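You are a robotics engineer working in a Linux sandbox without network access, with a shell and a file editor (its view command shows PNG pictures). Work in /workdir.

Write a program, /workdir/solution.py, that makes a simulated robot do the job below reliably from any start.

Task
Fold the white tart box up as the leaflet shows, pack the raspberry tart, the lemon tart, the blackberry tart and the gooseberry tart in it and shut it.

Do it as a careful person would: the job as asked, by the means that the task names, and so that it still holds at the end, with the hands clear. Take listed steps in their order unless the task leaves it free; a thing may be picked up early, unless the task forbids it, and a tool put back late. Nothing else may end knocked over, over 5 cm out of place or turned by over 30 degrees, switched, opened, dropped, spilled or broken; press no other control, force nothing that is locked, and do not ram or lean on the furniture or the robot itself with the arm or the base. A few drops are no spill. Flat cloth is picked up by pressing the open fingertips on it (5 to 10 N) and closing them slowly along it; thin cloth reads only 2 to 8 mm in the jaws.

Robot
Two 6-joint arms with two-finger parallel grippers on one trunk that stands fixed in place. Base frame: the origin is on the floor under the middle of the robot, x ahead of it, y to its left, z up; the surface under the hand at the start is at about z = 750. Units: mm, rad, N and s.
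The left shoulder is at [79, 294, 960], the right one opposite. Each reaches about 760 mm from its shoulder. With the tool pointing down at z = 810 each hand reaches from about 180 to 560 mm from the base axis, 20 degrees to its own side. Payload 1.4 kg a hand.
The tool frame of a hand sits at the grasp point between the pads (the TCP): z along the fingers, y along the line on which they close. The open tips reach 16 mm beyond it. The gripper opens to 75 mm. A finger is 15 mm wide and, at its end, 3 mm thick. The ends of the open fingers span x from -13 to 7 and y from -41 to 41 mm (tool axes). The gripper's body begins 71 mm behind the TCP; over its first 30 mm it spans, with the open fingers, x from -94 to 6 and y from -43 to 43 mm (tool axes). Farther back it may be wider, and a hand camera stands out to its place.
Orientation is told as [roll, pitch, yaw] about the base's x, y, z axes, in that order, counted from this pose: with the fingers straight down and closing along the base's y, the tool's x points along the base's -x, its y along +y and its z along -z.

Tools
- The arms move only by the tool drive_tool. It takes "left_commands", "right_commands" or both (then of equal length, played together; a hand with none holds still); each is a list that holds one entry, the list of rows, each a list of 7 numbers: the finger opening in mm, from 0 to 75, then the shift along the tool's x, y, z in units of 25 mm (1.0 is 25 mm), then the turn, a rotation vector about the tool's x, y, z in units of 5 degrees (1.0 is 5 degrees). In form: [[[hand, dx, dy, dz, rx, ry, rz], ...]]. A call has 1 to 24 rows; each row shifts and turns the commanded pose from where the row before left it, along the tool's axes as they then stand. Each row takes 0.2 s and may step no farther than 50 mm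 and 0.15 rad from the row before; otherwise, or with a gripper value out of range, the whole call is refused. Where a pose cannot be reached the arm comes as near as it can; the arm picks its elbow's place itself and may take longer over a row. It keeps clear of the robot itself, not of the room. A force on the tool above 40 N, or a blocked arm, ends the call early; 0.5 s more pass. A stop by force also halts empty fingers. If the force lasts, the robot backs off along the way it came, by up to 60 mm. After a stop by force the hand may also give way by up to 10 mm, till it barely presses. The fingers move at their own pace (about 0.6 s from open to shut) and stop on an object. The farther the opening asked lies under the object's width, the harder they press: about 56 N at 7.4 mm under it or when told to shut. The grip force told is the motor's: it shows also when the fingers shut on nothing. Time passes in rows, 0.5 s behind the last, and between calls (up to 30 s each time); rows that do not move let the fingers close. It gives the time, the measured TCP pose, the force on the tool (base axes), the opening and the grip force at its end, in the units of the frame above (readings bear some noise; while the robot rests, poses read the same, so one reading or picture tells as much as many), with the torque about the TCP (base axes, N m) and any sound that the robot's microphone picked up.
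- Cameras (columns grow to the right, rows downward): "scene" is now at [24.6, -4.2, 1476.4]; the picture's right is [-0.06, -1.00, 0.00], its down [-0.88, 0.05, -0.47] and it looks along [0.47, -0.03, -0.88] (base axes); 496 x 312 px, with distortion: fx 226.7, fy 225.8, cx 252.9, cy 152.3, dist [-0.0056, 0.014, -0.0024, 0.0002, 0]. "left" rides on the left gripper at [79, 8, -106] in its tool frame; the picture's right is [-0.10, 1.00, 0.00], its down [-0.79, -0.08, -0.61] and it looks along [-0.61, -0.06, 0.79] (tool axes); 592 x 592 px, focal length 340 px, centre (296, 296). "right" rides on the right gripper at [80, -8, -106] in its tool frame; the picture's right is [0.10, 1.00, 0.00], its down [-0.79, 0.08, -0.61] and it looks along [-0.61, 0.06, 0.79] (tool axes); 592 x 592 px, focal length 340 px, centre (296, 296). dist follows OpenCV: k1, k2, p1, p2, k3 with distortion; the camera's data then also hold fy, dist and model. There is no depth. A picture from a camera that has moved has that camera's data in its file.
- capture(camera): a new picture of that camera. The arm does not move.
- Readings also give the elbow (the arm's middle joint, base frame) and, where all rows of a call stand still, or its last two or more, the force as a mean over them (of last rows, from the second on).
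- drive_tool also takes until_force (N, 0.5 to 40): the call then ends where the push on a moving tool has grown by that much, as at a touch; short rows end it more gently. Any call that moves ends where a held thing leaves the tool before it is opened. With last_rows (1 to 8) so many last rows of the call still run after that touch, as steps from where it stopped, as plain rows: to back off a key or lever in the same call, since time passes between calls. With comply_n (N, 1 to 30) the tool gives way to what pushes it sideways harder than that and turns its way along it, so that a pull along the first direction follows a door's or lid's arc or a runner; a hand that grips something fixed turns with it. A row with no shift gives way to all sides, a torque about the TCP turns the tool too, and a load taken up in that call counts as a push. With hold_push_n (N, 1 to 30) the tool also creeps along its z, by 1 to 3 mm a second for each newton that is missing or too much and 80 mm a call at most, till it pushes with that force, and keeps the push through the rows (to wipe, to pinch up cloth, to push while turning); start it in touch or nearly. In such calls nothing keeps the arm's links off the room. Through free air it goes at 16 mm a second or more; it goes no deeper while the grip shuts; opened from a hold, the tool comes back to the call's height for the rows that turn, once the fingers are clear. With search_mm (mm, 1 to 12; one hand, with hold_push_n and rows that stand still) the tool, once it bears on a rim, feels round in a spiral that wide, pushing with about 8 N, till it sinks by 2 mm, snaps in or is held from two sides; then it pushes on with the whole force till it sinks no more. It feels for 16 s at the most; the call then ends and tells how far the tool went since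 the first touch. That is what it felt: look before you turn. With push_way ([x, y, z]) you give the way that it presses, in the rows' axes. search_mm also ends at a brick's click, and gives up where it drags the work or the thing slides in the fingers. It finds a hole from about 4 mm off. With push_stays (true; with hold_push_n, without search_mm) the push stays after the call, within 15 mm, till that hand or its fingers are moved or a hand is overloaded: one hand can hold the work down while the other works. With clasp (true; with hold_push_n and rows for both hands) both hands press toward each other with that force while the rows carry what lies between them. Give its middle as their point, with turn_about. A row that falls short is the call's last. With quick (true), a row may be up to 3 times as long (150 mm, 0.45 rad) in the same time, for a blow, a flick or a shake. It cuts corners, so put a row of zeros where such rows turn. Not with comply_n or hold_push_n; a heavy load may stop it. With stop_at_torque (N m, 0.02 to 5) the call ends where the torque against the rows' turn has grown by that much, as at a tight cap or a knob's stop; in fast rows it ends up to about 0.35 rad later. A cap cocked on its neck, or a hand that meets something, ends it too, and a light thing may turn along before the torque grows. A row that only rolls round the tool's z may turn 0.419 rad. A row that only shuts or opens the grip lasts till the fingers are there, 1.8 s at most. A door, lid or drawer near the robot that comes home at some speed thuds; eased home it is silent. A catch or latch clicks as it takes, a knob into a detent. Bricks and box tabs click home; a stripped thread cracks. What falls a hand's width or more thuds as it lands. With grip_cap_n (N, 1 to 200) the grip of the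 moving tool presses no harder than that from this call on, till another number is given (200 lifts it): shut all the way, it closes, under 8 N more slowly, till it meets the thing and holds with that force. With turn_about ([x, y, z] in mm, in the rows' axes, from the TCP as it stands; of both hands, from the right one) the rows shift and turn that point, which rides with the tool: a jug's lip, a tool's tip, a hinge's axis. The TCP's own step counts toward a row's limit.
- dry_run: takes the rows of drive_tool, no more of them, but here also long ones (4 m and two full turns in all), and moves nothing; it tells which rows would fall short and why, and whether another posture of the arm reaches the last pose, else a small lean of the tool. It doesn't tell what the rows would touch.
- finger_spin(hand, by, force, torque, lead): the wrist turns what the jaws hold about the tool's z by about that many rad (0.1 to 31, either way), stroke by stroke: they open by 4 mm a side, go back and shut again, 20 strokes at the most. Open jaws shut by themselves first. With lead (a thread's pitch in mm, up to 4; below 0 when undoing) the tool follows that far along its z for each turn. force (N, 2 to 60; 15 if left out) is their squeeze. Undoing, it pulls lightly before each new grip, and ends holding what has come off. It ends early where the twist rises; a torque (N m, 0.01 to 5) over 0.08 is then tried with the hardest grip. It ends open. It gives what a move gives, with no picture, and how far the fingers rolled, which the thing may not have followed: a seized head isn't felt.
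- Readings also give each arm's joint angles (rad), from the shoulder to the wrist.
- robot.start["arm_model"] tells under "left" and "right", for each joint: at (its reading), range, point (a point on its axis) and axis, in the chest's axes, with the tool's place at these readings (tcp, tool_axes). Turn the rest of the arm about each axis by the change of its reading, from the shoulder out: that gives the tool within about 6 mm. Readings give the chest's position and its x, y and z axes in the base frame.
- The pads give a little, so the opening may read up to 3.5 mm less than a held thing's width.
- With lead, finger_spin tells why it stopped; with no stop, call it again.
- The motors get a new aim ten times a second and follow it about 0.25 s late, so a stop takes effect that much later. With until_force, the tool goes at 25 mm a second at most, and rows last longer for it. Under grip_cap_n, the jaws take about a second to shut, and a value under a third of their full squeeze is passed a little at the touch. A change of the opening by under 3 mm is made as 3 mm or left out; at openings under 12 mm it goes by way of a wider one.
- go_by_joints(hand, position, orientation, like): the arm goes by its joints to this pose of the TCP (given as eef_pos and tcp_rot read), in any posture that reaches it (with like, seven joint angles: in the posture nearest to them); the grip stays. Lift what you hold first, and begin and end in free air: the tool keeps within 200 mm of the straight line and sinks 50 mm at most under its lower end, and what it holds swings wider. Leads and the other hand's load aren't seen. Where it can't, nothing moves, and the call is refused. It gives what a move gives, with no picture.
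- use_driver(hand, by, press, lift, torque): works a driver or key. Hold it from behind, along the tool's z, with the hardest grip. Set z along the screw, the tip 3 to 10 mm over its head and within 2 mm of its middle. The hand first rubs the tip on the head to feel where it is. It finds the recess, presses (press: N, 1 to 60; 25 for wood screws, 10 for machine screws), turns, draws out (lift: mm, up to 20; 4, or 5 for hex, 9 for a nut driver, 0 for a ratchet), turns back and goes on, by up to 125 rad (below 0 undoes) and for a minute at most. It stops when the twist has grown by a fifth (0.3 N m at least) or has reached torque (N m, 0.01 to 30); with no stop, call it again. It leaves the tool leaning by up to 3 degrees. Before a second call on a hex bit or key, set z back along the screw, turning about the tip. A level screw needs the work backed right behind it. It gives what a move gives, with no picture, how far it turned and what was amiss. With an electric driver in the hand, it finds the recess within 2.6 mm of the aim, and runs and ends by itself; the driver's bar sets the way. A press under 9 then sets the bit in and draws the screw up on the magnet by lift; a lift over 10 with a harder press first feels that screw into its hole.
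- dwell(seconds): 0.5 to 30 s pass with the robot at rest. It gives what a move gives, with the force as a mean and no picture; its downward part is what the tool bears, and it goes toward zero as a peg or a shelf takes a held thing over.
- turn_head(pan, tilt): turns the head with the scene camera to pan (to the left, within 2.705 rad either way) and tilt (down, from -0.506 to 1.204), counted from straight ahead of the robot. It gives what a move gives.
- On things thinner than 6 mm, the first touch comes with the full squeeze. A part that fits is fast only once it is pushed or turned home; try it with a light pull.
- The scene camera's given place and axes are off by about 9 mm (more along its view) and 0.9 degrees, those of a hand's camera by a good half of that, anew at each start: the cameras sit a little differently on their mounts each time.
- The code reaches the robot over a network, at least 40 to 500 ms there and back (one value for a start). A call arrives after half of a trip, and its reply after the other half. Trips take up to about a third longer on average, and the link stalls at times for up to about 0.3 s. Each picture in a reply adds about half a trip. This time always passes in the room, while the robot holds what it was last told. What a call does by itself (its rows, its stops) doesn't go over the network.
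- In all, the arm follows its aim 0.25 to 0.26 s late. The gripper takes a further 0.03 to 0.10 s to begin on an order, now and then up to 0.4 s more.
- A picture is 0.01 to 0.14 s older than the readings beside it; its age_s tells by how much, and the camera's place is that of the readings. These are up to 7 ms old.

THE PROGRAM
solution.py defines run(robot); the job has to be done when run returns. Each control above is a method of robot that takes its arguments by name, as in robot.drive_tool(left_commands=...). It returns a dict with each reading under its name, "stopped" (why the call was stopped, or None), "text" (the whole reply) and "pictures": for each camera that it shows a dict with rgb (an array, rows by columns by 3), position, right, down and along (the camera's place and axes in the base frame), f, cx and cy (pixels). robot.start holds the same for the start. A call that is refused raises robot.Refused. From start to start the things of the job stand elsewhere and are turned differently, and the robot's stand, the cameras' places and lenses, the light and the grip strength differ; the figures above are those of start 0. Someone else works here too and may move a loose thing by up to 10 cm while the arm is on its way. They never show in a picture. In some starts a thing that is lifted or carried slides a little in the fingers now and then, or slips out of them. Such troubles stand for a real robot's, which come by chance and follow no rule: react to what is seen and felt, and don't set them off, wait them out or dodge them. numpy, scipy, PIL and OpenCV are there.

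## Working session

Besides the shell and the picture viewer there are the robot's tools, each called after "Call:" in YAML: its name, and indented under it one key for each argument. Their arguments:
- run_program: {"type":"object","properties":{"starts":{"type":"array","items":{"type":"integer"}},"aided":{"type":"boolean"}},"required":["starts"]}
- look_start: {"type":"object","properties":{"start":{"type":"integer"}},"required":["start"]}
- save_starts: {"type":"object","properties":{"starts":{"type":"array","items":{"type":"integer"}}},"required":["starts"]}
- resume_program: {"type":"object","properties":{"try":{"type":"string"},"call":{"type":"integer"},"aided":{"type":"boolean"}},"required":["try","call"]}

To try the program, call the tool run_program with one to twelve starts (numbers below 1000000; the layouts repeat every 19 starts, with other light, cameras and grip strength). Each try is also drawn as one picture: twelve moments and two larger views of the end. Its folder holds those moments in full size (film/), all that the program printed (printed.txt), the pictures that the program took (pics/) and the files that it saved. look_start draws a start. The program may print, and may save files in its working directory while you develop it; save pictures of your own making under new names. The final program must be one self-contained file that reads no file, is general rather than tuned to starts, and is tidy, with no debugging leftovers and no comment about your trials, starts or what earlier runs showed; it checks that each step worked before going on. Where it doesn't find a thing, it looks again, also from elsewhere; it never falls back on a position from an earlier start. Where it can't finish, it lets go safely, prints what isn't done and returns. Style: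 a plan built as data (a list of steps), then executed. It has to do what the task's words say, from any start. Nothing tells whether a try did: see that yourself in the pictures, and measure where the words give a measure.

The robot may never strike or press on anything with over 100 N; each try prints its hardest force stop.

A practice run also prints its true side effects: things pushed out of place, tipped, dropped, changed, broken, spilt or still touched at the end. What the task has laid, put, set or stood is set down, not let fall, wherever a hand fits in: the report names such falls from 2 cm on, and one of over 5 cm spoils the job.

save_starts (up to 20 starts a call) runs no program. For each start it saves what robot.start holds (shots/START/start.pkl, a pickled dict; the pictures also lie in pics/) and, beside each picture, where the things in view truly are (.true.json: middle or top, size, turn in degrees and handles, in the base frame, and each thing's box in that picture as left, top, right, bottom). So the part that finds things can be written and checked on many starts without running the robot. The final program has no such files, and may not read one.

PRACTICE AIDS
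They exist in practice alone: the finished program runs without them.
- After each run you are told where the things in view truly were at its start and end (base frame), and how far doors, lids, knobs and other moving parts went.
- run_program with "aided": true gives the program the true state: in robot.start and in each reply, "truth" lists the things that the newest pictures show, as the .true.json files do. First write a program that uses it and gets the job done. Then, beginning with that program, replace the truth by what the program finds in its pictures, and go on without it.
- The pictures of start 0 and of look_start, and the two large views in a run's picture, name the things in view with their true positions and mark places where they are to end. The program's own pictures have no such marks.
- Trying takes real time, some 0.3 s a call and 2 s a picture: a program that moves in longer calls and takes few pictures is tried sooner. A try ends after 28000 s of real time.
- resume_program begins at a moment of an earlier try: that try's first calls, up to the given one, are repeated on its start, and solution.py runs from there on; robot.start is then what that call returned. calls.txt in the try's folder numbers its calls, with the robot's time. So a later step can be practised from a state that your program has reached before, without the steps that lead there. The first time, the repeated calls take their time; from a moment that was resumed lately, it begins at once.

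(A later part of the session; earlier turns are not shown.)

```bash
cd /workdir; cat fin/3_vision.py
```

```text
# ---------------------------------------------------------------- seeing


def project(points, pose, focal, centre):
    local = (points - pose[0]) @ pose[1]
    return local[..., :2] / np.maximum(local[..., 2:], 1e-3) * focal + centre


class View:
    """A picture without distortion, its camera's pose and how unsure that is (rad, mm)."""

    def __init__(self, picture):
        self.focal = float(picture["f"])
        self.centre = np.array([picture["cx"], picture["cy"]], float)
        self.rgb = np.ascontiguousarray(picture["rgb"])
        if "dist" in picture:
            lens = np.array([[self.focal, 0, self.centre[0]], [0, picture["fy"], self.centre[1]], [0, 0, 1]])
            plain = np.array([[self.focal, 0, self.centre[0]], [0, self.focal, self.centre[1]], [0, 0, 1]])
            self.rgb = cv2.undistort(self.rgb, lens, np.array(picture["dist"], float), None, plain)
        axes = np.array([picture["right"], picture["down"], picture["along"]]).T
        self.pose, self.spread = (np.array(picture["position"], float), orthonormal(axes)), np.repeat([0.02, 5.0], 3)
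        self.size = np.array(self.rgb.shape[1::-1])
        light = np.log(cv2.GaussianBlur(self.rgb.astype(np.float32), (0, 0), 0.7) + 10)
        # Green and blue against red: these tell the card from the wood also in shadows.
        self.tint = light[..., 1:] - light[..., :1]
        bright = light.max(2)
        self.dark = cv2.dilate((bright < np.percentile(bright, 75) - 1.0).astype(np.uint8), np.ones((3, 3), np.uint8)) > 0
        self.hidden, self.backed = np.zeros(self.rgb.shape[:2], bool), np.ones(self.rgb.shape[:2], bool)
        self.tone, self.wood, self.white = None, np.array([-0.22, -0.6]), np.array([-0.08, -0.2])

    def project(self, points, pose=None):
        return project(points, pose or self.pose, self.focal, self.centre)

    def at(self, image, pixels):
        """An image's values at these pixels, or at the nearest ones in it."""
        columns, rows = np.moveaxis(np.clip(pixels + 0.5, 0, self.size - 1).astype(int), -1, 0)
        return image[rows, columns]

    def shows(self, points, pose=None, border=4):
        """Whether points lie in the picture and not behind the robot."""
        pixels = self.project(points, pose)
        return ((pixels > border) & (pixels < self.size - 1 - border)).all(-1) & ~self.at(self.hidden, pixels)

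    def hide(self, balls):
        """Marks what these balls cover."""
        mask, depths = self.hidden.astype(np.uint8), (balls[:, :3] - self.pose[0]) @ self.pose[1][:, 2]
        for pixel, depth, radius in zip(self.project(balls[:, :3]), depths, balls[:, 3]):
            if depth > radius + 5:
                stretch = np.hypot(1, np.linalg.norm(pixel - self.centre) / self.focal)
                if stretch < 3:
                    size = int(self.focal * radius * stretch / np.sqrt(depth ** 2 - radius ** 2)) + 1
                    cv2.circle(mask, (int(pixel[0]), int(pixel[1])), size, 1, -1)
        self.hidden = mask > 0

    def back(self, is_wood):
        """Finds the pixels with bare table behind them."""
        pixels = np.stack(np.meshgrid(*(np.arange(3.5, count, 8) for count in self.size)), -1)
        rays = np.dstack([(pixels - self.centre) / self.focal, np.ones(pixels.shape[:2])]) @ self.pose[1].T
        wood = is_wood(self.pose[0] + rays * (TABLE - self.pose[0][2]) / np.minimum(rays[..., 2:], -1e-3))
        self.backed = cv2.resize(wood.astype(np.uint8), tuple(self.size), interpolation=cv2.INTER_NEAREST) > 0

    def grade(self, is_wood, usual=None):
        """Sets the tone: 0 for wood, 1 for card. Where one of them hardly shows, the camera's usual tints serve."""
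        self.back(is_wood)
        tints = self.tint[self.backed & ~self.hidden & ~self.dark & (self.tint[..., 1] > -1.1)]
        if len(tints) > 500:
            level = np.percentile(tints[:, 1], [8, 97]).mean()
            self.wood, self.white = (np.median(tints[side * (tints[:, 1] - level) >= 0], 0) for side in (-1, 1))
        if usual is not None and (len(tints) <= 500 or np.abs([self.wood, self.white] - usual).max() > 0.12):
            self.wood, self.white = usual
        self.tone = (self.tint[..., 1] - self.wood[1]) / max(self.white[1] - self.wood[1], 0.15)

    def votes(self):
        """For each pixel, from -1 to 1, how much it speaks for card standing before the table."""
        votes = np.clip((self.tone - 0.45) * 5, -1, 1) * ~(self.hidden | self.dark)
        return np.where(self.backed, votes, np.minimum(votes, 0))

    def bright_part(self, box, shape, pose=None):
        """The pixels that are sure to look like card."""
        shaded = shape.shaded(box.local((pose or self.pose)[0]))
        return self.silhouette(box, shape, pose) & ~self.silhouette(box, shape, pose, shaded)

    def silhouette(self, box, shape, pose=None, names=PANELS):
        """The pixels that the card covers."""
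        position, rotation = pose or self.pose
        mask = np.zeros(self.hidden.shape, np.uint8)
        for faces in shape.solids(names):
            corners = [corner for face in faces for corner in in_front(box.world(face), position, rotation[:, 2])]
            if len(corners) > 2:
                pixels = np.round(self.project(np.array(corners), pose) * 4).astype(np.int32)
                cv2.fillConvexPoly(mask, cv2.convexHull(pixels), 1, shift=2)
        return mask > 0


def in_front(polygon, position, along):
    """The part of a polygon that lies before a camera."""
    depth = (polygon - position) @ along - 15
    kept = []
    for i in range(len(polygon)):
        if depth[i - 1] * depth[i] < 0:
            kept.append(polygon[i] + (polygon[i - 1] - polygon[i]) * depth[i] / (depth[i] - depth[i - 1]))
        if depth[i] >= 0:
            kept.append(polygon[i])
    return kept


class Outline:
    """Those edge samples of the card that a camera sees against the background or against a shaded face."""

    def __init__(self, view, pose, box, shape, skip=()):
        points, out, normals = shape.edges()

        def pixels_of(shift):
            return view.project(box.world(points + shift), pose)

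        pixels = pixels_of(0)
        tangent = pixels_of(np.cross(out, normals)) - pixels
        length = np.linalg.norm(tangent, axis=1) + 1e-9
        across = np.c_[-tangent[:, 1], tangent[:, 0]] / length[:, None]
        across *= np.sign(((pixels_of(out) - pixels) * across).sum(1))[:, None]
        points = points + normals * np.sign(((pixels_of(normals) - pixels) * across).sum(1))[:, None] * CARD / 2
        pixels, shaded = pixels_of(0), shape.shaded(box.local(pose[0]))
        covered, shade = view.silhouette(box, shape, pose), view.silhouette(box, shape, pose, shaded)

        def all_in(mask, *offsets):
            return np.all([view.at(mask, pixels + offset * across) for offset in offsets], 0)

        depth = (box.world(points) - pose[0]) @ pose[1][:, 2]
        seen = view.shows(box.world(points), pose, 8) & (depth > 30) & ~np.isin(OWNERS, list(skip))
        rim = np.isin(OWNERS, shaded) & all_in(covered & ~shade, 2, 4) & all_in(shade, -2)
        seen &= rim | all_in(~covered & ~view.dark, 2, 4)
        backed, doubtful = (rim | all_in(view.backed, 3))[seen], all_in(shade, -2)[seen]
        across[rim] *= -1
        self.points, self.pixels, self.across, self.owners = points[seen], pixels[seen], across[seen], OWNERS[seen]
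        self.scale, self.sure = view.focal / depth[seen], backed & ~doubtful
        self.weight = np.minimum(length[seen], 1.0) * np.where(backed, 1.0, 0.3) * np.where(doubtful, 0.6, 1.0)

    def nearest_steps(self, view, reach):
        """The strongest step from card to wood within reach (pixels) of each sample, and a weight for it."""
        offsets = np.arange(-reach - 1.5, reach + 1.51, 0.25)
        line = self.pixels[:, None] + self.across[:, None] * offsets[None, :, None]
        profile = np.maximum(map_coordinates(view.tone, [line[..., 1], line[..., 0]], order=1, mode="nearest"), -0.15)
        steps = profile[:, :-12] - profile[:, 12:]
        best, height = steps.argmax(1), steps.max(1)
        inner = profile[np.arange(len(best)), best]
        weight = np.clip(height / 0.45, 0, 1) * (height > 0.12) * (inner > 0.25) * (best > 0) * (best < steps.shape[1] - 1)
        return self.pixels + self.across * offsets[6:-6][best][:, None], weight


class Fit:
    """The card's place and folds and the camera's pose, fitted to the card's edges in a picture.

    slack tells how unsure the place is (mm, mm, degrees), loose how unsure the named creases are (degrees).
    """

    def __init__(self, view, box, shape, slack, loose=(), skip=()):
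        self.view, self.pose, self.box, self.shape = view, view.pose, box, shape
        self.loose, self.skip = dict(loose), skip
        self.first = np.r_[box.values, [shape[name] for name in self.loose]]
        self.prior = np.r_[slack, list(self.loose.values()), view.spread] ** -2.0
        self.covariance, self.share, self.length = np.diag(1 / self.prior), 0.0, 0.0

    def support(self):
        """The length of outline that is seen, less what should be seen and isn't and less for a far move."""
        moved = self.departure(0)[:3] ** 2 @ self.prior[:3]
        return self.length * (2.5 - 1.5 / max(self.share, 0.1)) - 40 * moved

    def departure(self, change):
        """How far all unknowns have come from their first guesses."""
        own = np.r_[self.box.values, np.array([self.shape[name] for name in self.loose]) + change] - self.first
        return np.r_[own, rotvec(self.pose[1] @ self.view.pose[1].T), self.pose[0] - self.view.pose[0]]

    def motions(self, outline):
        """How each loose crease moves each sample."""
        motions = np.zeros(outline.points.shape + (len(self.loose),))
        for k, name in enumerate(self.loose):
            motions[..., k] = self.shape.motion(name, outline.points, outline.owners)
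        return motions

    def misses(self, outline, found, motions, change):
        """How far the samples lie from the steps found for them, and how the unknowns move them."""
        (position, rotation), across = self.pose, outline.across
        points = self.box.world(outline.points + motions @ change)
        local = (points - position) @ rotation
        pull = np.c_[across, -(across * local[:, :2]).sum(1) / local[:, 2]] / local[:, 2:] @ rotation.T
        pull *= self.view.focal
        jac = np.c_[pull[:, :2], np.radians(np.cross(points - self.box.origin, pull)[:, 2]),
                    np.einsum("ni,nik->nk", pull @ self.box.rotation, motions),
                    np.cross(pull, points - position), -pull]
        return ((self.view.project(points, self.pose) - found) * across).sum(1), jac

    def refine(self, *reaches):
        """Draws the outline onto the edges within ever smaller reaches (mm)."""
        for reach in reaches:
            outline = Outline(self.view, self.pose, self.box, self.shape, self.skip)
            if len(outline.points) < 10:
                self.share = self.length = 0.0
                break
            pixels = max(2.5, round(reach * np.median(outline.scale)))
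            found, weight = outline.nearest_steps(self.view, pixels)
            motions, change = self.motions(outline), np.zeros(len(self.loose))
            for _ in range(3):
                miss, jac = self.misses(outline, found, motions, change)
                trust = weight * outline.weight / (4 + 4 * (miss / max(pixels / 4, 0.8, outline.scale.mean() * 0.7)) ** 2)
                self.covariance = np.linalg.inv(np.diag(self.prior) + jac.T @ (jac * trust[:, None]))
                step = -self.covariance @ (self.prior * self.departure(change) + jac.T @ (trust * miss))
                self.box, change = Frame(*(self.box.values + step[:3])), change + step[3:-6]
                self.pose = self.pose[0] + step[-3:], turn(step[-6:-3]) @ self.pose[1]
            hits = (np.abs(miss) < 1.0 + outline.scale) & (weight > 0)
            self.length, self.share = 4.0 * hits.sum(), hits.sum() / max((hits | outline.sure).sum(), 20)
            self.shape = self.shape.but({name: self.shape[name] + more for name, more in zip(self.loose, change)})
        return self

    def foresee(self):
        """How unsure the place (mm) and creases (degrees) would stay after this picture, and the outline's length."""
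        outline = Outline(self.view, self.pose, self.box, self.shape)
        jac = self.misses(outline, outline.pixels, self.motions(outline), np.zeros(len(self.loose)))[1]
        weight = outline.weight * (outline.weight > 0.3)
        information = np.diag(self.prior) + jac.T @ (jac * weight[:, None]) / 16
        return np.sqrt(np.diag(np.linalg.inv(information))[:-6]), 4 * weight.sum()

    def likely(self, shape, name, angles):
        """The three of these angles of a crease at which the card covers more card and less wood than nearby."""
        view, votes = self.view, self.view.votes()
        totals = np.array([votes[view.bright_part(self.box, shape.but({name: angle}), self.pose)].sum()
                           for angle in angles])
        peaks = np.flatnonzero((totals >= np.r_[totals[1:], -np.inf]) & (totals > np.r_[-np.inf, totals[:-1]]))
        return angles[peaks[np.argsort(-totals[peaks])[:3]]]


def spread_of(reach, step):
    return np.arange(-round(reach / step), round(reach / step) + 1) * step


def align(view, box, shape, reach, swing, skip=()):
    """Fits the card in one picture when it may have slid by reach (mm) and turned by swing (degrees)."""
    slack, outline = [reach, reach, swing], Outline(view, view.pose, box, shape, skip)
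    if len(outline.points) < 10:
        return Fit(view, box, shape, slack, skip=skip)
    scale = np.percentile(outline.scale, 75)
    step = max(min(reach / 8, 14), 2 / scale)
    some = slice(None, None, len(outline.points) // 100 + 1)
    outward = np.c_[outline.across, np.zeros(len(outline.across))] @ view.pose[1].T @ box.rotation
    outward *= (0.8 * step * scale / outline.scale)[:, None]
    pairs = np.array([outline.points - outward, outline.points + outward])[:, some]
    pivot = np.average(outline.points, 0, outline.scale ** 2) * [1, 1, 0]
    smooth = cv2.GaussianBlur(np.clip(view.tone, 0.2, 0.7), (0, 0), 0.4 * step * scale)
    smooth[view.hidden] = smooth[[0, -1]] = smooth[:, [0, -1]] = np.nan
    shifts = np.array([(x, y, 0) for x, y in product(spread_of(reach, step), repeat=2)])
    places, scores = [], []
    for yaw in box.values[2] + spread_of(swing, step / 2.8):
        origins = box.world(pivot) + shifts - about(EZ, yaw) @ pivot
        inner, outer = view.at(smooth, view.project((pairs @ about(EZ, yaw).T)[:, None] + origins[:, None]))
        scores.append(np.nan_to_num(inner - outer) @ outline.weight[some])
        places.append(np.c_[origins[:, :2], np.full(len(origins), yaw)])
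    places, scores = np.concatenate(places), np.concatenate(scores)
    fits = [Fit(view, box, shape, slack, skip=skip).refine(8, 5, 3, 2, 2)]
    while len(fits) < 5 and not (len(fits) > 1 and reach < 50 and fits[-1].share > 0.85):
        best = places[scores.argmax()]
        scores[np.linalg.norm((places - best) * [1, 1, 2.8], axis=1) < 2.5 * step] = -np.inf
        fits.append(Fit(view, box, shape, slack, skip=skip))
        fits[-1].box = Frame(*best)
        fits[-1].refine(2 * step, 1.2 * step, 0.7 * step, 2, 2)
    return max(fits, key=Fit.support)


def locate(view, box, shape, reach, swing, unsure):
    """Fits the card in a picture; unsure gives the range of angles for creases that may be anywhere."""
    if 4 < shape["back wall"] < 75:
        unsure = {"back wall": (shape["back wall"] - 15, shape["back wall"] + 12)} | unsure
    loose = {name: 2.5 for name, panel in PANELS.items() if panel.parent and (shape[name] or shape[panel.parent])}
    loose |= {"lid": 5.0} if "back wall" in unsure else {}
    loose |= dict.fromkeys(unsure, 8.0)
    skip = {kin for name in unsure for kin in family(name)}
    rough = max((align(view, box, shape, reach, swing, left_out) for left_out in [(), skip][:1 + bool(skip)]),
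                key=Fit.support)

    def attempt(guess, start):
        fit = Fit(view, box, guess, [reach, reach, swing], loose)
        fit.box, fit.pose = start.box, start.pose
        return fit.refine(7, 5, 3, 2, 2)

    def merit(fit):
        return fit.support() - 3 * sum(min(abs(fit.shape[name] - shape[name]), 30) for name in unsure)

    best = attempt(shape, rough)
    for name, (low, high) in unsure.items():
        angles = rough.likely(best.shape, name, np.arange(low, high + 1, 4.0))
        guesses = [best.shape.but({name: angle}) for angle in angles if abs(angle - best.shape[name]) > 3]
        best = max([best] + [attempt(guess, rough) for guess in guesses], key=merit)
        if best.share < 0.85 and len(family(name)) > 1:
            guesses = [best.shape.but({name: angle}) for angle in np.arange(low, high + 1, 6.0)]
            best = max([best] + [attempt(guess, align(view, box, guess, reach, swing)) for guess in guesses], key=merit)
    tones = view.tone[view.bright_part(best.box, best.shape, best.pose) & ~view.hidden & ~view.dark]
    if best.share < 0.7 or best.length < 160 or (tones > 0.45).sum() < 0.55 * len(tones):
        raise Trouble("the box is not where it should be")
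    return best


def ambiguity(view, box, shape, unsure):
    """How easily the creases' angles may be taken for quite other ones in this view."""
    own, total = view.silhouette(box, shape), 0.0
    pixel = (np.linalg.norm(box.origin - view.pose[0]) / view.focal) ** 2
    for name, (low, high) in unsure.items():
        others = [view.silhouette(box, shape.but({name: angle})) for angle in np.arange(low, high + 1, 12)
                  if abs(angle - shape[name]) > 15]
        areas = [((other != own) & view.backed & ~view.hidden).sum() * pixel for other in others]
        total += 1500 / (min(areas, default=np.inf) + 200)
    return total


def find_finger_tips(pictures):
    """The pixels of the two open finger tips, from pictures with changing backgrounds."""
    value = np.median([cv2.GaussianBlur(rgb.max(2).astype(np.float32), (0, 0), 0.6) for rgb in pictures], 0)
    tips = []
    for left in (140, 330):
        window = cv2.resize(value[210:330, left:left + 120], None, fx=4, fy=4, interpolation=cv2.INTER_LINEAR)
        level = (np.percentile(window, 4) + np.percentile(window, 70)) / 2
        _, labels = cv2.connectedComponents((window < level).astype(np.uint8))
        lowest = labels[-1][labels[-1] > 0]
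        if not len(lowest):
            return None
        rows, columns = np.nonzero(labels == np.bincount(lowest).argmax())
        if rows.min() < 8:
            return None
        tips.append([left + (columns[rows <= rows.min() + 10].mean() - 1.5) / 4, 210 + (rows.min() - 2) / 4])
    return np.array(tips)
```

```bash
cd /workdir; sed -n 1,200p fin/8_steps.py; cat ld.py
```

```text
# ---------------------------------------------------------------- getting ready


def find_tarts(rig, view):
    """Finds the baking sheet and the tarts that are not packed yet in the head's picture."""
    discs = [disc for disc in find_discs(view, np.array([420, 0]), 450, TABLE + RIM)
             if rig.room.depth[rig.room.cells(disc.middle)] > -20]

    def tarts_round(middle):
        near = [disc for disc in discs if np.linalg.norm(disc.middle - middle) < 135]
        return sum(max(likeness(disc, name) for disc in near) for name in FILLINGS)

    if rig.sheet is None:
        if not discs:
            raise Trouble("there are no tarts to be seen")
        rig.sheet = rig.room.sort_things(max((disc.middle for disc in discs), key=tarts_round), [])
        rig.tarts = {}
    seen = name_tarts(discs, dict.fromkeys(FILLINGS, rig.sheet) | rig.all_tarts())
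    rig.tarts |= {name: middle for name, middle in seen.items() if name not in rig.packed}


def find_things(rig):
    """Finds the flat blank, the table and the tarts."""
    rig.park(*HANDS)
    for pan, swing in ((-0.1, 60), (-0.35, 180), (0.15, 180)):
        rig.call("turn_head", pan=pan, tilt=1.1)
        rig.room = rig.eye = rig.sheet = None
        with suppress(Trouble):
            find_tarts(rig, rig.survey(reach=260, swing=swing))
            if len(rig.tarts) == len(FILLINGS):
                return
    raise Trouble("the blank and the four tarts are not all to be seen")


def viewpoints(rig, hand):
    """Six poses, all turned differently, from which a hand's camera sees the flat blank."""
    chance, foot = np.random.default_rng(1), rig.box.local(rig.arms[hand].chain.points[0])
    for spin in np.linspace(-80, 80, 6):
        options = []
        for x, y, lean, pitch, roll, slant, far in chance.uniform((-70, -170, 0, -10, -20, 17, 190),
                                                                 (70, 150, 25, 15, 20, 40, 320), (60, 7)):
            facing = np.degrees(np.arctan2(y - foot[1], x - foot[0]))
            rotation = attitude(facing, lean) @ DOWN @ about(EZ, spin) @ about(EX, roll) @ attitude(0, pitch)
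            tip = np.array([x, y, 0]) - rotation @ (far * np.array([-sin(slant), 0, cos(slant)]) + CAMERA)
            if tip[2] > 55:
                options.append(Option(hand, far / 100, [Pose(tip, rotation, 75)]))
        best = options[(np.minimum(rig.comfort([rig.box], options, 35)[0], 30) - [one.cost for one in options]).argmax()]
        yield best.poses[0]


def calibrate(rig):
    """Learns where the hands and cameras truly are, from pictures of the flat blank."""
    rig.eye = None
    rig.survey()
    guess = rig.box
    for hand in HANDS[::-1]:
        arm, pictures = rig.arms[hand], []
        arm.sightings, tints = [], []
        for pose in viewpoints(rig, hand):
            rig.travel(hand, pose)
            view = rig.view(hand)
            pictures.append(view.rgb)
            view.spread = np.repeat([0.05, 12.0], 3)
            fit = align(view, guess, rig.shape, 60, 12)
            view.pose, view.spread = fit.pose, np.repeat([0.1, 30.0], 3)
            fit = Fit(view, fit.box, rig.shape, [0.01] * 3).refine(4, 2, 2)
            if fit.share > 0.75 and fit.length > 250:
                arm.add_sighting(arm.joints(rig.reply), fit)
                tints.append((view.wood, view.white))
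        pixels = find_finger_tips(pictures)
        arm.tips = None if pixels is None else ((view.focal, view.centre), pixels, rig.width(hand))
        rig.park(hand)
        if len(arm.sightings) < 3:
            raise Trouble(f"the {hand} hand has seen too little of the blank")
        rig.tints[hand] = np.median(tints, 0)
    view = rig.survey()
    if rig.box.distance(guess) > 8:
        raise Trouble("the blank has moved")
    rig.box = fit_errors(list(rig.arms.values()), guess)
    view.spread = np.repeat([0.02, 12.0], 3)
    rig.eye = Fit(view, rig.box, rig.shape, [0.01] * 3).refine(30, 20, 12, 7, 4, 4).pose
    find_tarts(rig, rig.survey(reach=10, swing=2))


# ---------------------------------------------------------------- the sides


class Pinch:
    """A hand over a flat side wall, with one finger on the base and the other beyond the wall's edge."""

    def __init__(self, grip):
        panel = PANELS[grip.name]
        self.grip, self.out, self.axis, self.length = grip, panel.out, panel.axis, panel.length
        self.hinge = panel.hinge + panel.axis * grip.along + EZ * CARD / 2
        self.rotation = grip.on(Shape({grip.name: 90})).rotation

    def pose(self, inside, roll, width, height=0, press=0, jaws=None):
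        """The inner tip stands so far inside the crease, and the hand is rolled about it."""
        tilt = about(self.axis, roll)
        return Pose(self.hinge - inside * self.out + height * EZ + tilt @ self.out * width / 2, tilt @ self.rotation,
                    width if jaws is None else jaws, -press * EZ)

    def span(self, inside, angle, overlap, length=None):
        """Roll and opening for the wall at this angle, with its edge (or a point nearer) so far up the outer finger."""
        x, z = np.array([cos(angle), sin(angle)]) * (length or self.length) + (inside, 0)
        width = np.sqrt(x * x + z * z - overlap * overlap)
        return np.degrees(np.arctan2(z, x) - np.arctan2(overlap, width)), width

    def biting(self, angle, overlap, width=None, out=0, jaws=0):
        """The upright hand with the wall's edge so far up its outer finger."""
        width = overlap / np.tan(np.radians(angle)) + CARD / sin(angle) if width is None else width
        edge = self.hinge + self.out * (self.length * cos(angle) + CARD / 2 * sin(angle))
        return Pose(edge + self.out * (out - width / 2) + EZ * (self.length * sin(angle) - CARD - overlap), self.rotation, jaws)


def pinch_options(rig, sides):
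    options = []
    for side in sides:
        for grip in grips(side, (-45, -22, 0, 22, 45), (-12, 0, 12)):
            pinch = Pinch(grip)
            poses = [pinch.pose(20, 0, 75, 30), pinch.pose(20, -2, 75), pinch.pose(14, 34, 58),
                     grip.around(Shape({side: 50}), Shape({side: 90}), 50).back(45)]
            if min(rig.shape.but({side: 0}).gap(pose.balls()[8:], family(side)) for pose in poses) > 3:
                cost = abs(grip.along) / 10 + abs(grip.lean) / 2
                options += [Option(hand, cost + (hand == "left") * 2, poses, pinch) for hand in HANDS]
    return options


def nick(rig, hand, pinch, angle):
    """Pinches a wall by its edge and rolls the hand, so that the crease keeps a first bend."""
    flat, press = angle < 5, 14
    roll, overlap, squeeze = (-2.2, 0, 13) if flat else (-0.5, pinch.length * sin(angle) + 0.5, 8)
    top = 38 + 1.2 * angle
    rig.go(hand, pinch.pose(20, roll, 75, 6), speed=6, rest=2)
    rig.glance(hand, 12, 3)
    rig.go(hand, pinch.pose(20, roll, 75, 5), rest=1)
    rig.settle(hand)
    rig.go(hand, pinch.pose(20, roll, 75), pinch.pose(20, roll, 75, press=press), speed=3, rest=2)
    press += np.clip(0.6 * (22 - rig.reply[hand + "_contact_force"][2]), -4, 6)
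    closing = [pinch.pose(20 + flat * (width - 75) / 4, roll, width, press=press) for width in (72, 69, *range(68, 59, -1))]
    rig.go(hand, *closing[:2], speed=99, cap=200)
    rig.go(hand, *(pose.but(width=0) for pose in closing[2:]), speed=99, rest=2, cap=squeeze)
    width = rig.width(hand)
    inside = width - pinch.length * cos(angle)
    if inside > 5:
        path = [pinch.pose(inside, early, width, 0, press, 0) for early in np.arange(roll, 3, 0.6)]
        path += [pinch.pose(inside, *pinch.span(inside, now, overlap), 0, press, 0) for now in np.arange(angle + 6, top + 1, 2)]
        rig.go(hand, *path, speed=99, rest=20)
        roll = pinch.span(inside, top, overlap)[0]
    inside = max(inside, 5)
    opening = np.linspace(rig.width(hand), 75, 5)[1:]
    rig.go(hand, *(pinch.pose(inside, roll, width, press=8) for width in opening), speed=99, cap=200)
    rig.go(hand, pinch.pose(inside, roll, 75), pinch.pose(inside, roll, 75, 8), pinch.pose(inside, 0, 75, 8),
           pinch.pose(20, 0, 75, 30), spin=5)
    rig.shape = rig.shape.but({pinch.grip.name: rest_after(top)})


def bite(rig, hand, pinch, angle):
    """Shuts the upright jaws on a wall that stands up a little, which draws it upright between them."""
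    overlap, grip = pinch.length * sin(angle) - 4, pinch.grip
    width = overlap / np.tan(np.radians(angle)) + CARD / sin(angle)
    rig.go(hand, pinch.biting(angle, overlap, 75, 10, 75), speed=5, rest=1)
    rig.go(hand, pinch.biting(angle, overlap, width + 6, 3, width + 6), speed=4, rest=2, cap=200)
    angles = [angle, angle, *np.arange(angle, 88.1, 2 if angle < 30 else 4)]
    rig.go(hand, *(pinch.biting(now, overlap) for now in angles), speed=99)
    rig.pause(4)
    rig.shape = rig.shape.but({grip.name: 50 if rig.width(hand) > 1 else angle})
    let_side_go(rig, hand, Grip(grip.name, grip.along, pinch.length - overlap, grip.lean, grip.flip))


def raise_side(rig, sides):
    """Brings the handiest of these side walls a stage further up."""
    options = pinch_options(rig, sides)
    if max(rig.shape[side] for side in SIDES) > 35:
        ground = np.r_[ON_TABLE * [1, 0.8, 1], [PANELS[sides[0]].out * 150]]
        arrange(rig, [options], (385, -225, -10), ground=ground)
    for i, option in enumerate(options):
        pinch = option.detail
        depth = rig.room.depth[rig.room.cells(rig.box.world(pinch.hinge + 57 * pinch.out))]
        options[i] = option._replace(cost=option.cost + 2 * max(0, 5 - depth) - rig.shape[pinch.grip.name])
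    hand, _, poses, pinch = choose(rig, options)
    side = pinch.grip.name
    rig.park(OTHER[hand])
    rig.travel(hand, poses[0])
    rig.sight(hand)
    (bite if rig.shape[side] > 14.5 else nick)(rig, hand, pinch, rig.shape[side])
    rig.inspect({side: (0, 64)})


def fold_side(rig, side):
    """Folds a side wall far over, so that it springs back upright."""
    stages = [rig.shape.but({side: angle}) for angle in (90, 120, 150, 88)]
    options = grip_options(rig.shape, grips(side, (-45, -20, 0, 20, 45), range(-40, 41, 10), 28), stages, 56)
    option = take_side_to(rig, options, (385, -230, -10) if side == "far side" else (360, -215, -20))
    hand, grip = option.hand, option.detail[0]
    lead(rig, hand, grip, stages[0], stages[2], 4, press=4)
    rig.pause(8)
    lead(rig, hand, grip, stages[2], stages[3], 7, press=2)
    leave(rig, hand, grip.on(stages[3]))
    rig.shape = rig.shape.but({side: 87} | dict.fromkeys(family(side)[1:], -14))
import glob,pickle,json,time,sys
for f in sorted(glob.glob('/workdir/fin/[0-9]*.py')): exec(compile(open(f).read(),f,'exec'))
np.set_printoptions(linewidth=200,suppress=True,precision=1)
def start_of(s): return pickle.load(open(f'/workdir/shots/{s}/start.pkl','rb'))
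def truth_of(s): return {t['name']:t for cam in ('right','left','scene') for t in json.load(open(f'/workdir/shots/{s}/pics/000_{cam}.true.json'))['things']}
def mont(t,n,f='/workdir/v/a.png'):
    t=t+[t[0]*0]*(-len(t)%n); cv2.imwrite(f,np.vstack([np.hstack(t[i:i+n]) for i in range(0,len(t),n)]))
def rig_of(run,step):
    import zlib,io,builtins
    g=globals(); g['_CLS']={k:v for k,v in g.items() if isinstance(v,type)}; builtins.DEVG=g
    class U(pickle.Unpickler):
        def persistent_load(s,pid): return None
    return U(io.BytesIO(zlib.decompress(open(sorted(glob.glob('/workdir/runs/'+run.replace('/','_start')+('' if '/' in run else '*')+f'/ck_{step:02d}_*.pkl'))[-1],'rb').read()))).load()[0]
def recs(run):
    f=open(sorted(glob.glob('/workdir/runs/'+run.replace('/','_start')+('' if '/' in run else '*')+'/rec.pkl'))[-1],'rb')
    while True:
        try: yield pickle.load(f)
        except EOFError: break
def view_of(o):
    rgb=cv2.imdecode(o['png'],1); e,a=o['pose']
    v=View(dict(f=o['focal'],cx=o['centre'][0],cy=o['centre'][1],rgb=rgb,position=e,right=a[:,0],down=a[:,1],along=a[:,2]))
    un=lambda b:np.unpackbits(b)[:rgb.shape[0]*rgb.shape[1]].reshape(rgb.shape[:2])>0
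    v.hidden=un(o['hidden']); v.backed=un(o['backed']); v.back=lambda f:None; v.grade(None,o['usual']); del v.back
    return v
```

```bash
cd /workdir; cat devf.py; ls; ls shots | head -80
```

```text
# ===== DEV HOOKS (not part of the final program)
import pickle, io, base64, builtins, time, traceback
builtins.DEVG = globals(); RESUME = FIRST = None; SPLIT = 0; TRIES = 9; UPTO = 99; DEV = {'n': 0, 'A': {}, 'B': None, 'T': {}, 'step': 0}
np.set_printoptions(linewidth=200, suppress=True, precision=1)
SHORT = {'right side': 'NS', 'left side': 'FS', 'right front ear': 'NFe', 'left front ear': 'FFe', 'right back ear': 'NBe', 'left back ear': 'FBe',
         'front wall': 'FW', 'wall top': 'WT', 'inner wall': 'IW', 'back wall': 'BW', 'lid': 'LID', 'right lid wing': 'NW', 'left lid wing': 'FWg', 'lid flap': 'FL'}
MINE = {'NS': 'near side', 'FS': 'far side', 'NFe': 'near front ear', 'FFe': 'far front ear', 'NBe': 'near back ear', 'FBe': 'far back ear', 'FW': 'front wall', 'WT': 'wall top', 'IW': 'inner wall', 'BW': 'back wall', 'LID': 'lid', 'NW': 'near wing', 'FWg': 'far wing', 'FL': 'flap'}
INV = {v: k for k, v in MINE.items()}
def say(*a):
    with open('log.txt', 'a') as f: print(*a, file=f)
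def I(v): return str(np.round(v).astype(int).tolist()).replace(' ', '')
def learn(r):
    for t in r.get('truth', []):
        n = t['name']
        if n == 'white tart box': DEV['B'] = t
        elif 'now' in t and n[15:] in SHORT: DEV['A'][SHORT[n[15:]]] = t['now']
        elif n.endswith(' tart') or 'sheet' in n: DEV['T'][n.split()[0]] = t
def tframe():
    b = DEV['B']; return b and Frame(b['centre'][0], b['centre'][1], b['yaw'] % 360 - 180)
def tstate():
    b = DEV['B']
    return (f"B{I(tframe().values)}" + (f"z{b['centre'][2]:.0f}" if b['centre'][2] > 753 else '') + ' ' + ' '.join(f"{k}{v:.0f}" for k, v in sorted(DEV['A'].items()) if abs(v) >= 1.5)) if b else ''
def dump(o):
    with open('rec.pkl', 'ab') as f: pickle.dump(o, f)
_call = Rig.call
def call(self, control, **kw):
    _call(self, control, **kw); DEV['n'] += 1; r = self.reply; learn(r)
    dump(dict(n=DEV['n'], control=control, r={k: v for k, v in r.items() if k != 'pictures'}))
    extra = [l for l in r['text'].split('\n') if 'heard' in l or 'out of reach' in l]
    if r['stopped'] or extra: say(f"!#{DEV['n']}", (r['stopped'] or '')[:110], *extra)
    if control == 'dwell': say(f" #{DEV['n']} dwell", tstate())
Rig.call = call
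_go = Rig.go
def go(self, hand, *a, **kw):
    if SPLIT and len(a) > 1 and kw.get('speed', 99) <= SPLIT:
        for p in a[:-1]: go(self, hand, p, **{**kw, 'rest': 0})
        a = a[-1:]
    try: _go(self, hand, *a, **kw)
    finally:
        r = self.reply; g, w = self.goal(hand), self.where(hand)
        say(f" #{DEV['n']} {hand[0]} g{I(g.tip)} e{I(w.tip - g.tip)} w{w.width:.1f} G{r[hand + '_gripper_force']:.0f} F{I(np.array(r[hand + '_contact_force']) @ self.box.rotation)}", tstate())
Rig.go = go
Rig.note_gap = lambda self, hand, gap: gap < 0.7 and say('! travel share', hand, round(gap, 2))
_view = Rig.view
def view(self, camera):
    v = _view(self, camera); DEV['view'] = v
    dump(dict(n=DEV['n'], control='view', camera=camera, png=cv2.imencode('.png', v.rgb)[1], focal=v.focal, centre=v.centre, pose=v.pose, hidden=np.packbits(v.hidden), backed=np.packbits(v.backed),
              usual=self.tints.get(camera), box=self.box.values, angles=self.shape.angles, B=DEV['B'], A=dict(DEV['A']), T=dict(DEV['T']), step=DEV['step']))
    return v
Rig.view = view
_locate = locate
def locate(view, box, shape, reach, swing, unsure):
    dump(dict(n=DEV['n'], control='locate', args=(reach, swing, unsure)))
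    try: f = _locate(view, box, shape, reach, swing, unsure)
    except Trouble: say(f"? #{DEV['n']} locate failed r{reach}", tstate()); raise
    t = tframe()
    say(f"= #{DEV['n']} {'scene' if view.size[0] < 500 else 'hand'} r{reach} share{f.share:.2f} len{f.length:.0f} moved{I(f.box.values - box.values)}", f"err{I(f.box.values - t.values)} cam{I(f.pose[0] - view.pose[0])}" if t else I(f.box.values),
        *[f"{INV[k]}={f.shape[k]:.0f}/{DEV['A'].get(INV[k], -99):.0f}" for k in INV if k in unsure or (t and abs(f.shape[k] - DEV['A'].get(INV[k], f.shape[k])) > 6)])
    return f
locate.__globals__['locate'] = locate
def traced(name, text):
    f = globals()[name]
    def g(*a, **k):
        t = time.process_time(); o = f(*a, **k); t = time.process_time() - t
        say(f"* {name}", text(o, *a, **k), f"{t:.0f}s" if t > 3 else ''); return o
    globals()[name] = g
def otext(rig, o):
    d = o.detail; d = d[0] if isinstance(d, tuple) else d; d = getattr(d, 'grip', d)
    return f"{o.hand} comfort{rig.comfort([rig.box], [o])[0, 0]:.0f} cost{o.cost:.0f} " + (f"{d.name} al{d.along:.0f} lean{d.lean:.0f} f{d.flip}" if isinstance(d, Grip) else f"z{I(o.poses[-1].rotation[:, 2] * 100)} x{I(o.poses[-1].rotation[:, 0] * 100)} at{I(o.poses[-1].tip)}")
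traced('choose', lambda o, rig, *a: otext(rig, o))
traced('take_side_to', lambda o, rig, *a: otext(rig, o))
traced('best_route', lambda o, rig, *a: otext(rig, o))
traced('best_place', lambda o, rig, demands, hint, *a: f"{I(rig.box.values)}->{I(o.values)} hint{hint} worth{I([rig.worth([o], d).max() for d in demands])} space{free_space(rig, [o], ON_TABLE)[0]:.0f}")
traced('fit_errors', lambda o, arms, guess: f"moved{I(o.values - guess.values)} " + (f"err{(o.values - tframe().values).round(1)} " if DEV['B'] else '') + ' '.join(f"{a.hand} n{len(a.sightings)} rms{np.sqrt(np.mean(a.misfits(a.errors, o)[15:] ** 2)):.1f} tips{a.tips is not None}" for a in arms))
traced('find_tarts', lambda o, rig, v: ' '.join(f"{k[0]}{I(p[:2] - DEV['T'][k]['centre'][:2]) if k in DEV['T'] else I(p[:2])}" for k, p in rig.tarts.items()) + f" sheet{rig.sheet is not None and I(rig.sheet[:2])}")
traced('spot_tarts', lambda o, rig, hand, near: ' '.join(f"{k[0]}{I(p[:2])}" + (f"/{I(tframe().local(DEV['T'][k]['centre']))}" if k in DEV['T'] else '') for k, p in o.items()))
_CLS = {k: v for k, v in globals().items() if isinstance(v, type) and v.__module__ == Rig.__module__}
class _P(pickle.Pickler):
    def persistent_id(s, o): return 'robot' if o is DEV.get('robot') else None
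    def reducer_override(s, o):
        if isinstance(o, type) and _CLS.get(o.__name__) is o: return eval, (f"__import__('builtins').DEVG['_CLS']['{o.__name__}']",)
        return NotImplemented
def checkpoint(rig, i):
    import zlib
    r = copy(rig); r.reply = {k: v for k, v in rig.reply.items() if k != 'pictures'}; r.last_views = {}
    for h, v in rig.last_views.items():
        v = copy(v); v.rgb = v.tint = v.tone = None; v.dark = v.backed = v.hidden; r.last_views[h] = v
    f = io.BytesIO(); _P(f).dump((r, {k: v for k, v in DEV.items() if k not in ('robot', 'view')}))
    open(f"ck_{i:02d}_{DEV['n']}.pkl", 'wb').write(zlib.compress(f.getvalue()))
_carry_out = carry_out
def carry_out(rig, step):
    i = DEV['step'] = PLAN0.index(step); checkpoint(rig, i); say(f"== {i} {step.name} #{DEV['n']} t{rig.reply['t']:.0f}", tstate())
    return _carry_out(rig, step)
_recover = recover
def recover(rig, step):
    DEV['f'] = DEV.get('f', 0) + 1
    if DEV['f'] >= TRIES: raise KeyError('enough')
    return _recover(rig, step)
_print = print
def print(*a, **k):
    if 'file' not in k: say('!!', *a)
    _print(*a, **k)
_run, _Rig, PLAN0 = run, Rig, list(PLAN)
def run(robot):
    import zlib
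    DEV['robot'] = robot; learn(robot.start); g = globals(); first = 0
    if RESUME:
        class U(pickle.Unpickler):
            def persistent_load(s, pid): return robot
        rig, d = U(io.BytesIO(zlib.decompress(base64.b64decode(RESUME)))).load(); DEV.update(d); rig.__dict__.setdefault('attempt', 0); rig.__dict__.setdefault('other_shapes', []); first = d['step'] if FIRST is None else FIRST
    else: rig = Rig(robot)
    PLAN[:] = PLAN0[first:UPTO]; g['Rig'] = lambda r: rig
    try: _run(robot)
    except KeyError as e: say('!! CRASH', '' if 'enough' in str(e) else traceback.format_exc()[-900:])
    except Exception: say('!! CRASH', traceback.format_exc()[-900:])
    finally: g['Rig'] = _Rig
    if UPTO < len(PLAN0): DEV['step'] = UPTO; checkpoint(rig, UPTO)
    say(f"== end #{DEV['n']} t{rig.reply['t']:.0f}", tstate())
_see_lid = see_lid
def see_lid(rig):
    _see_lid(rig); say('* see_lid', I([rig.shape[k] for k in (*HINGES, 'flap')]), tstate())
C
L
N
S
ar.py
b.py
core.py
crease.py
crease_old.py
crop.py
devf.py
dry
dry.py
e1.py
e2.py
e3.py
e4.py
ed.py
errfit.py
ev.py
exp.py
exp_law.py
fake.py
fin
fin_087
fin_091
fin_094
fin_102
fin_106
fin_107
fin_110
fin_111
fitall.py
fits.pkl
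hem.py
jq.py
k2.py
k3.py
k4.py
k5.py
k6.py
k7.py
k8.py
k9.py
kfit.py
l2
last.py
lay.py
ld.py
lg
lib0.py
lib1.py
m1.py
m2.py
m3.py
m4.py
m5.py
m6.py
m7.py
maps.py
mk.sh
mkx.py
mont.py
old_vision.py
ov.py
pics
pv.py
q.py
rm.py
runs
s1.py
s10.py
s2.py
s3.py
s4.py
s5.py
s6.py
s7.py
s8.py
s9.py
shots
sim.py
smoke.py
solution.py
src
start0
t1.py
t10.py
t2.py
t3.py
t4.py
t5.py
t6.py
t7.py
t8.py
t9.py
t_body.py
t_body2.py
t_body3.py
t_gap.py
t_pin.py
t_see.py
t_sheet.py
tartpics.py
tints.pkl
tq.py
tt.py
tt2.py
tt3.py
tt4.py
tt5.py
tt6.py
tt7.py
tt8.py
u1.py
v
vis.py
vt.py
w1.py
w2.py
w3.py
x
0
1
10
11
12
13
14
15
16
17
18
2
3
4
5
6
7
8
9
```

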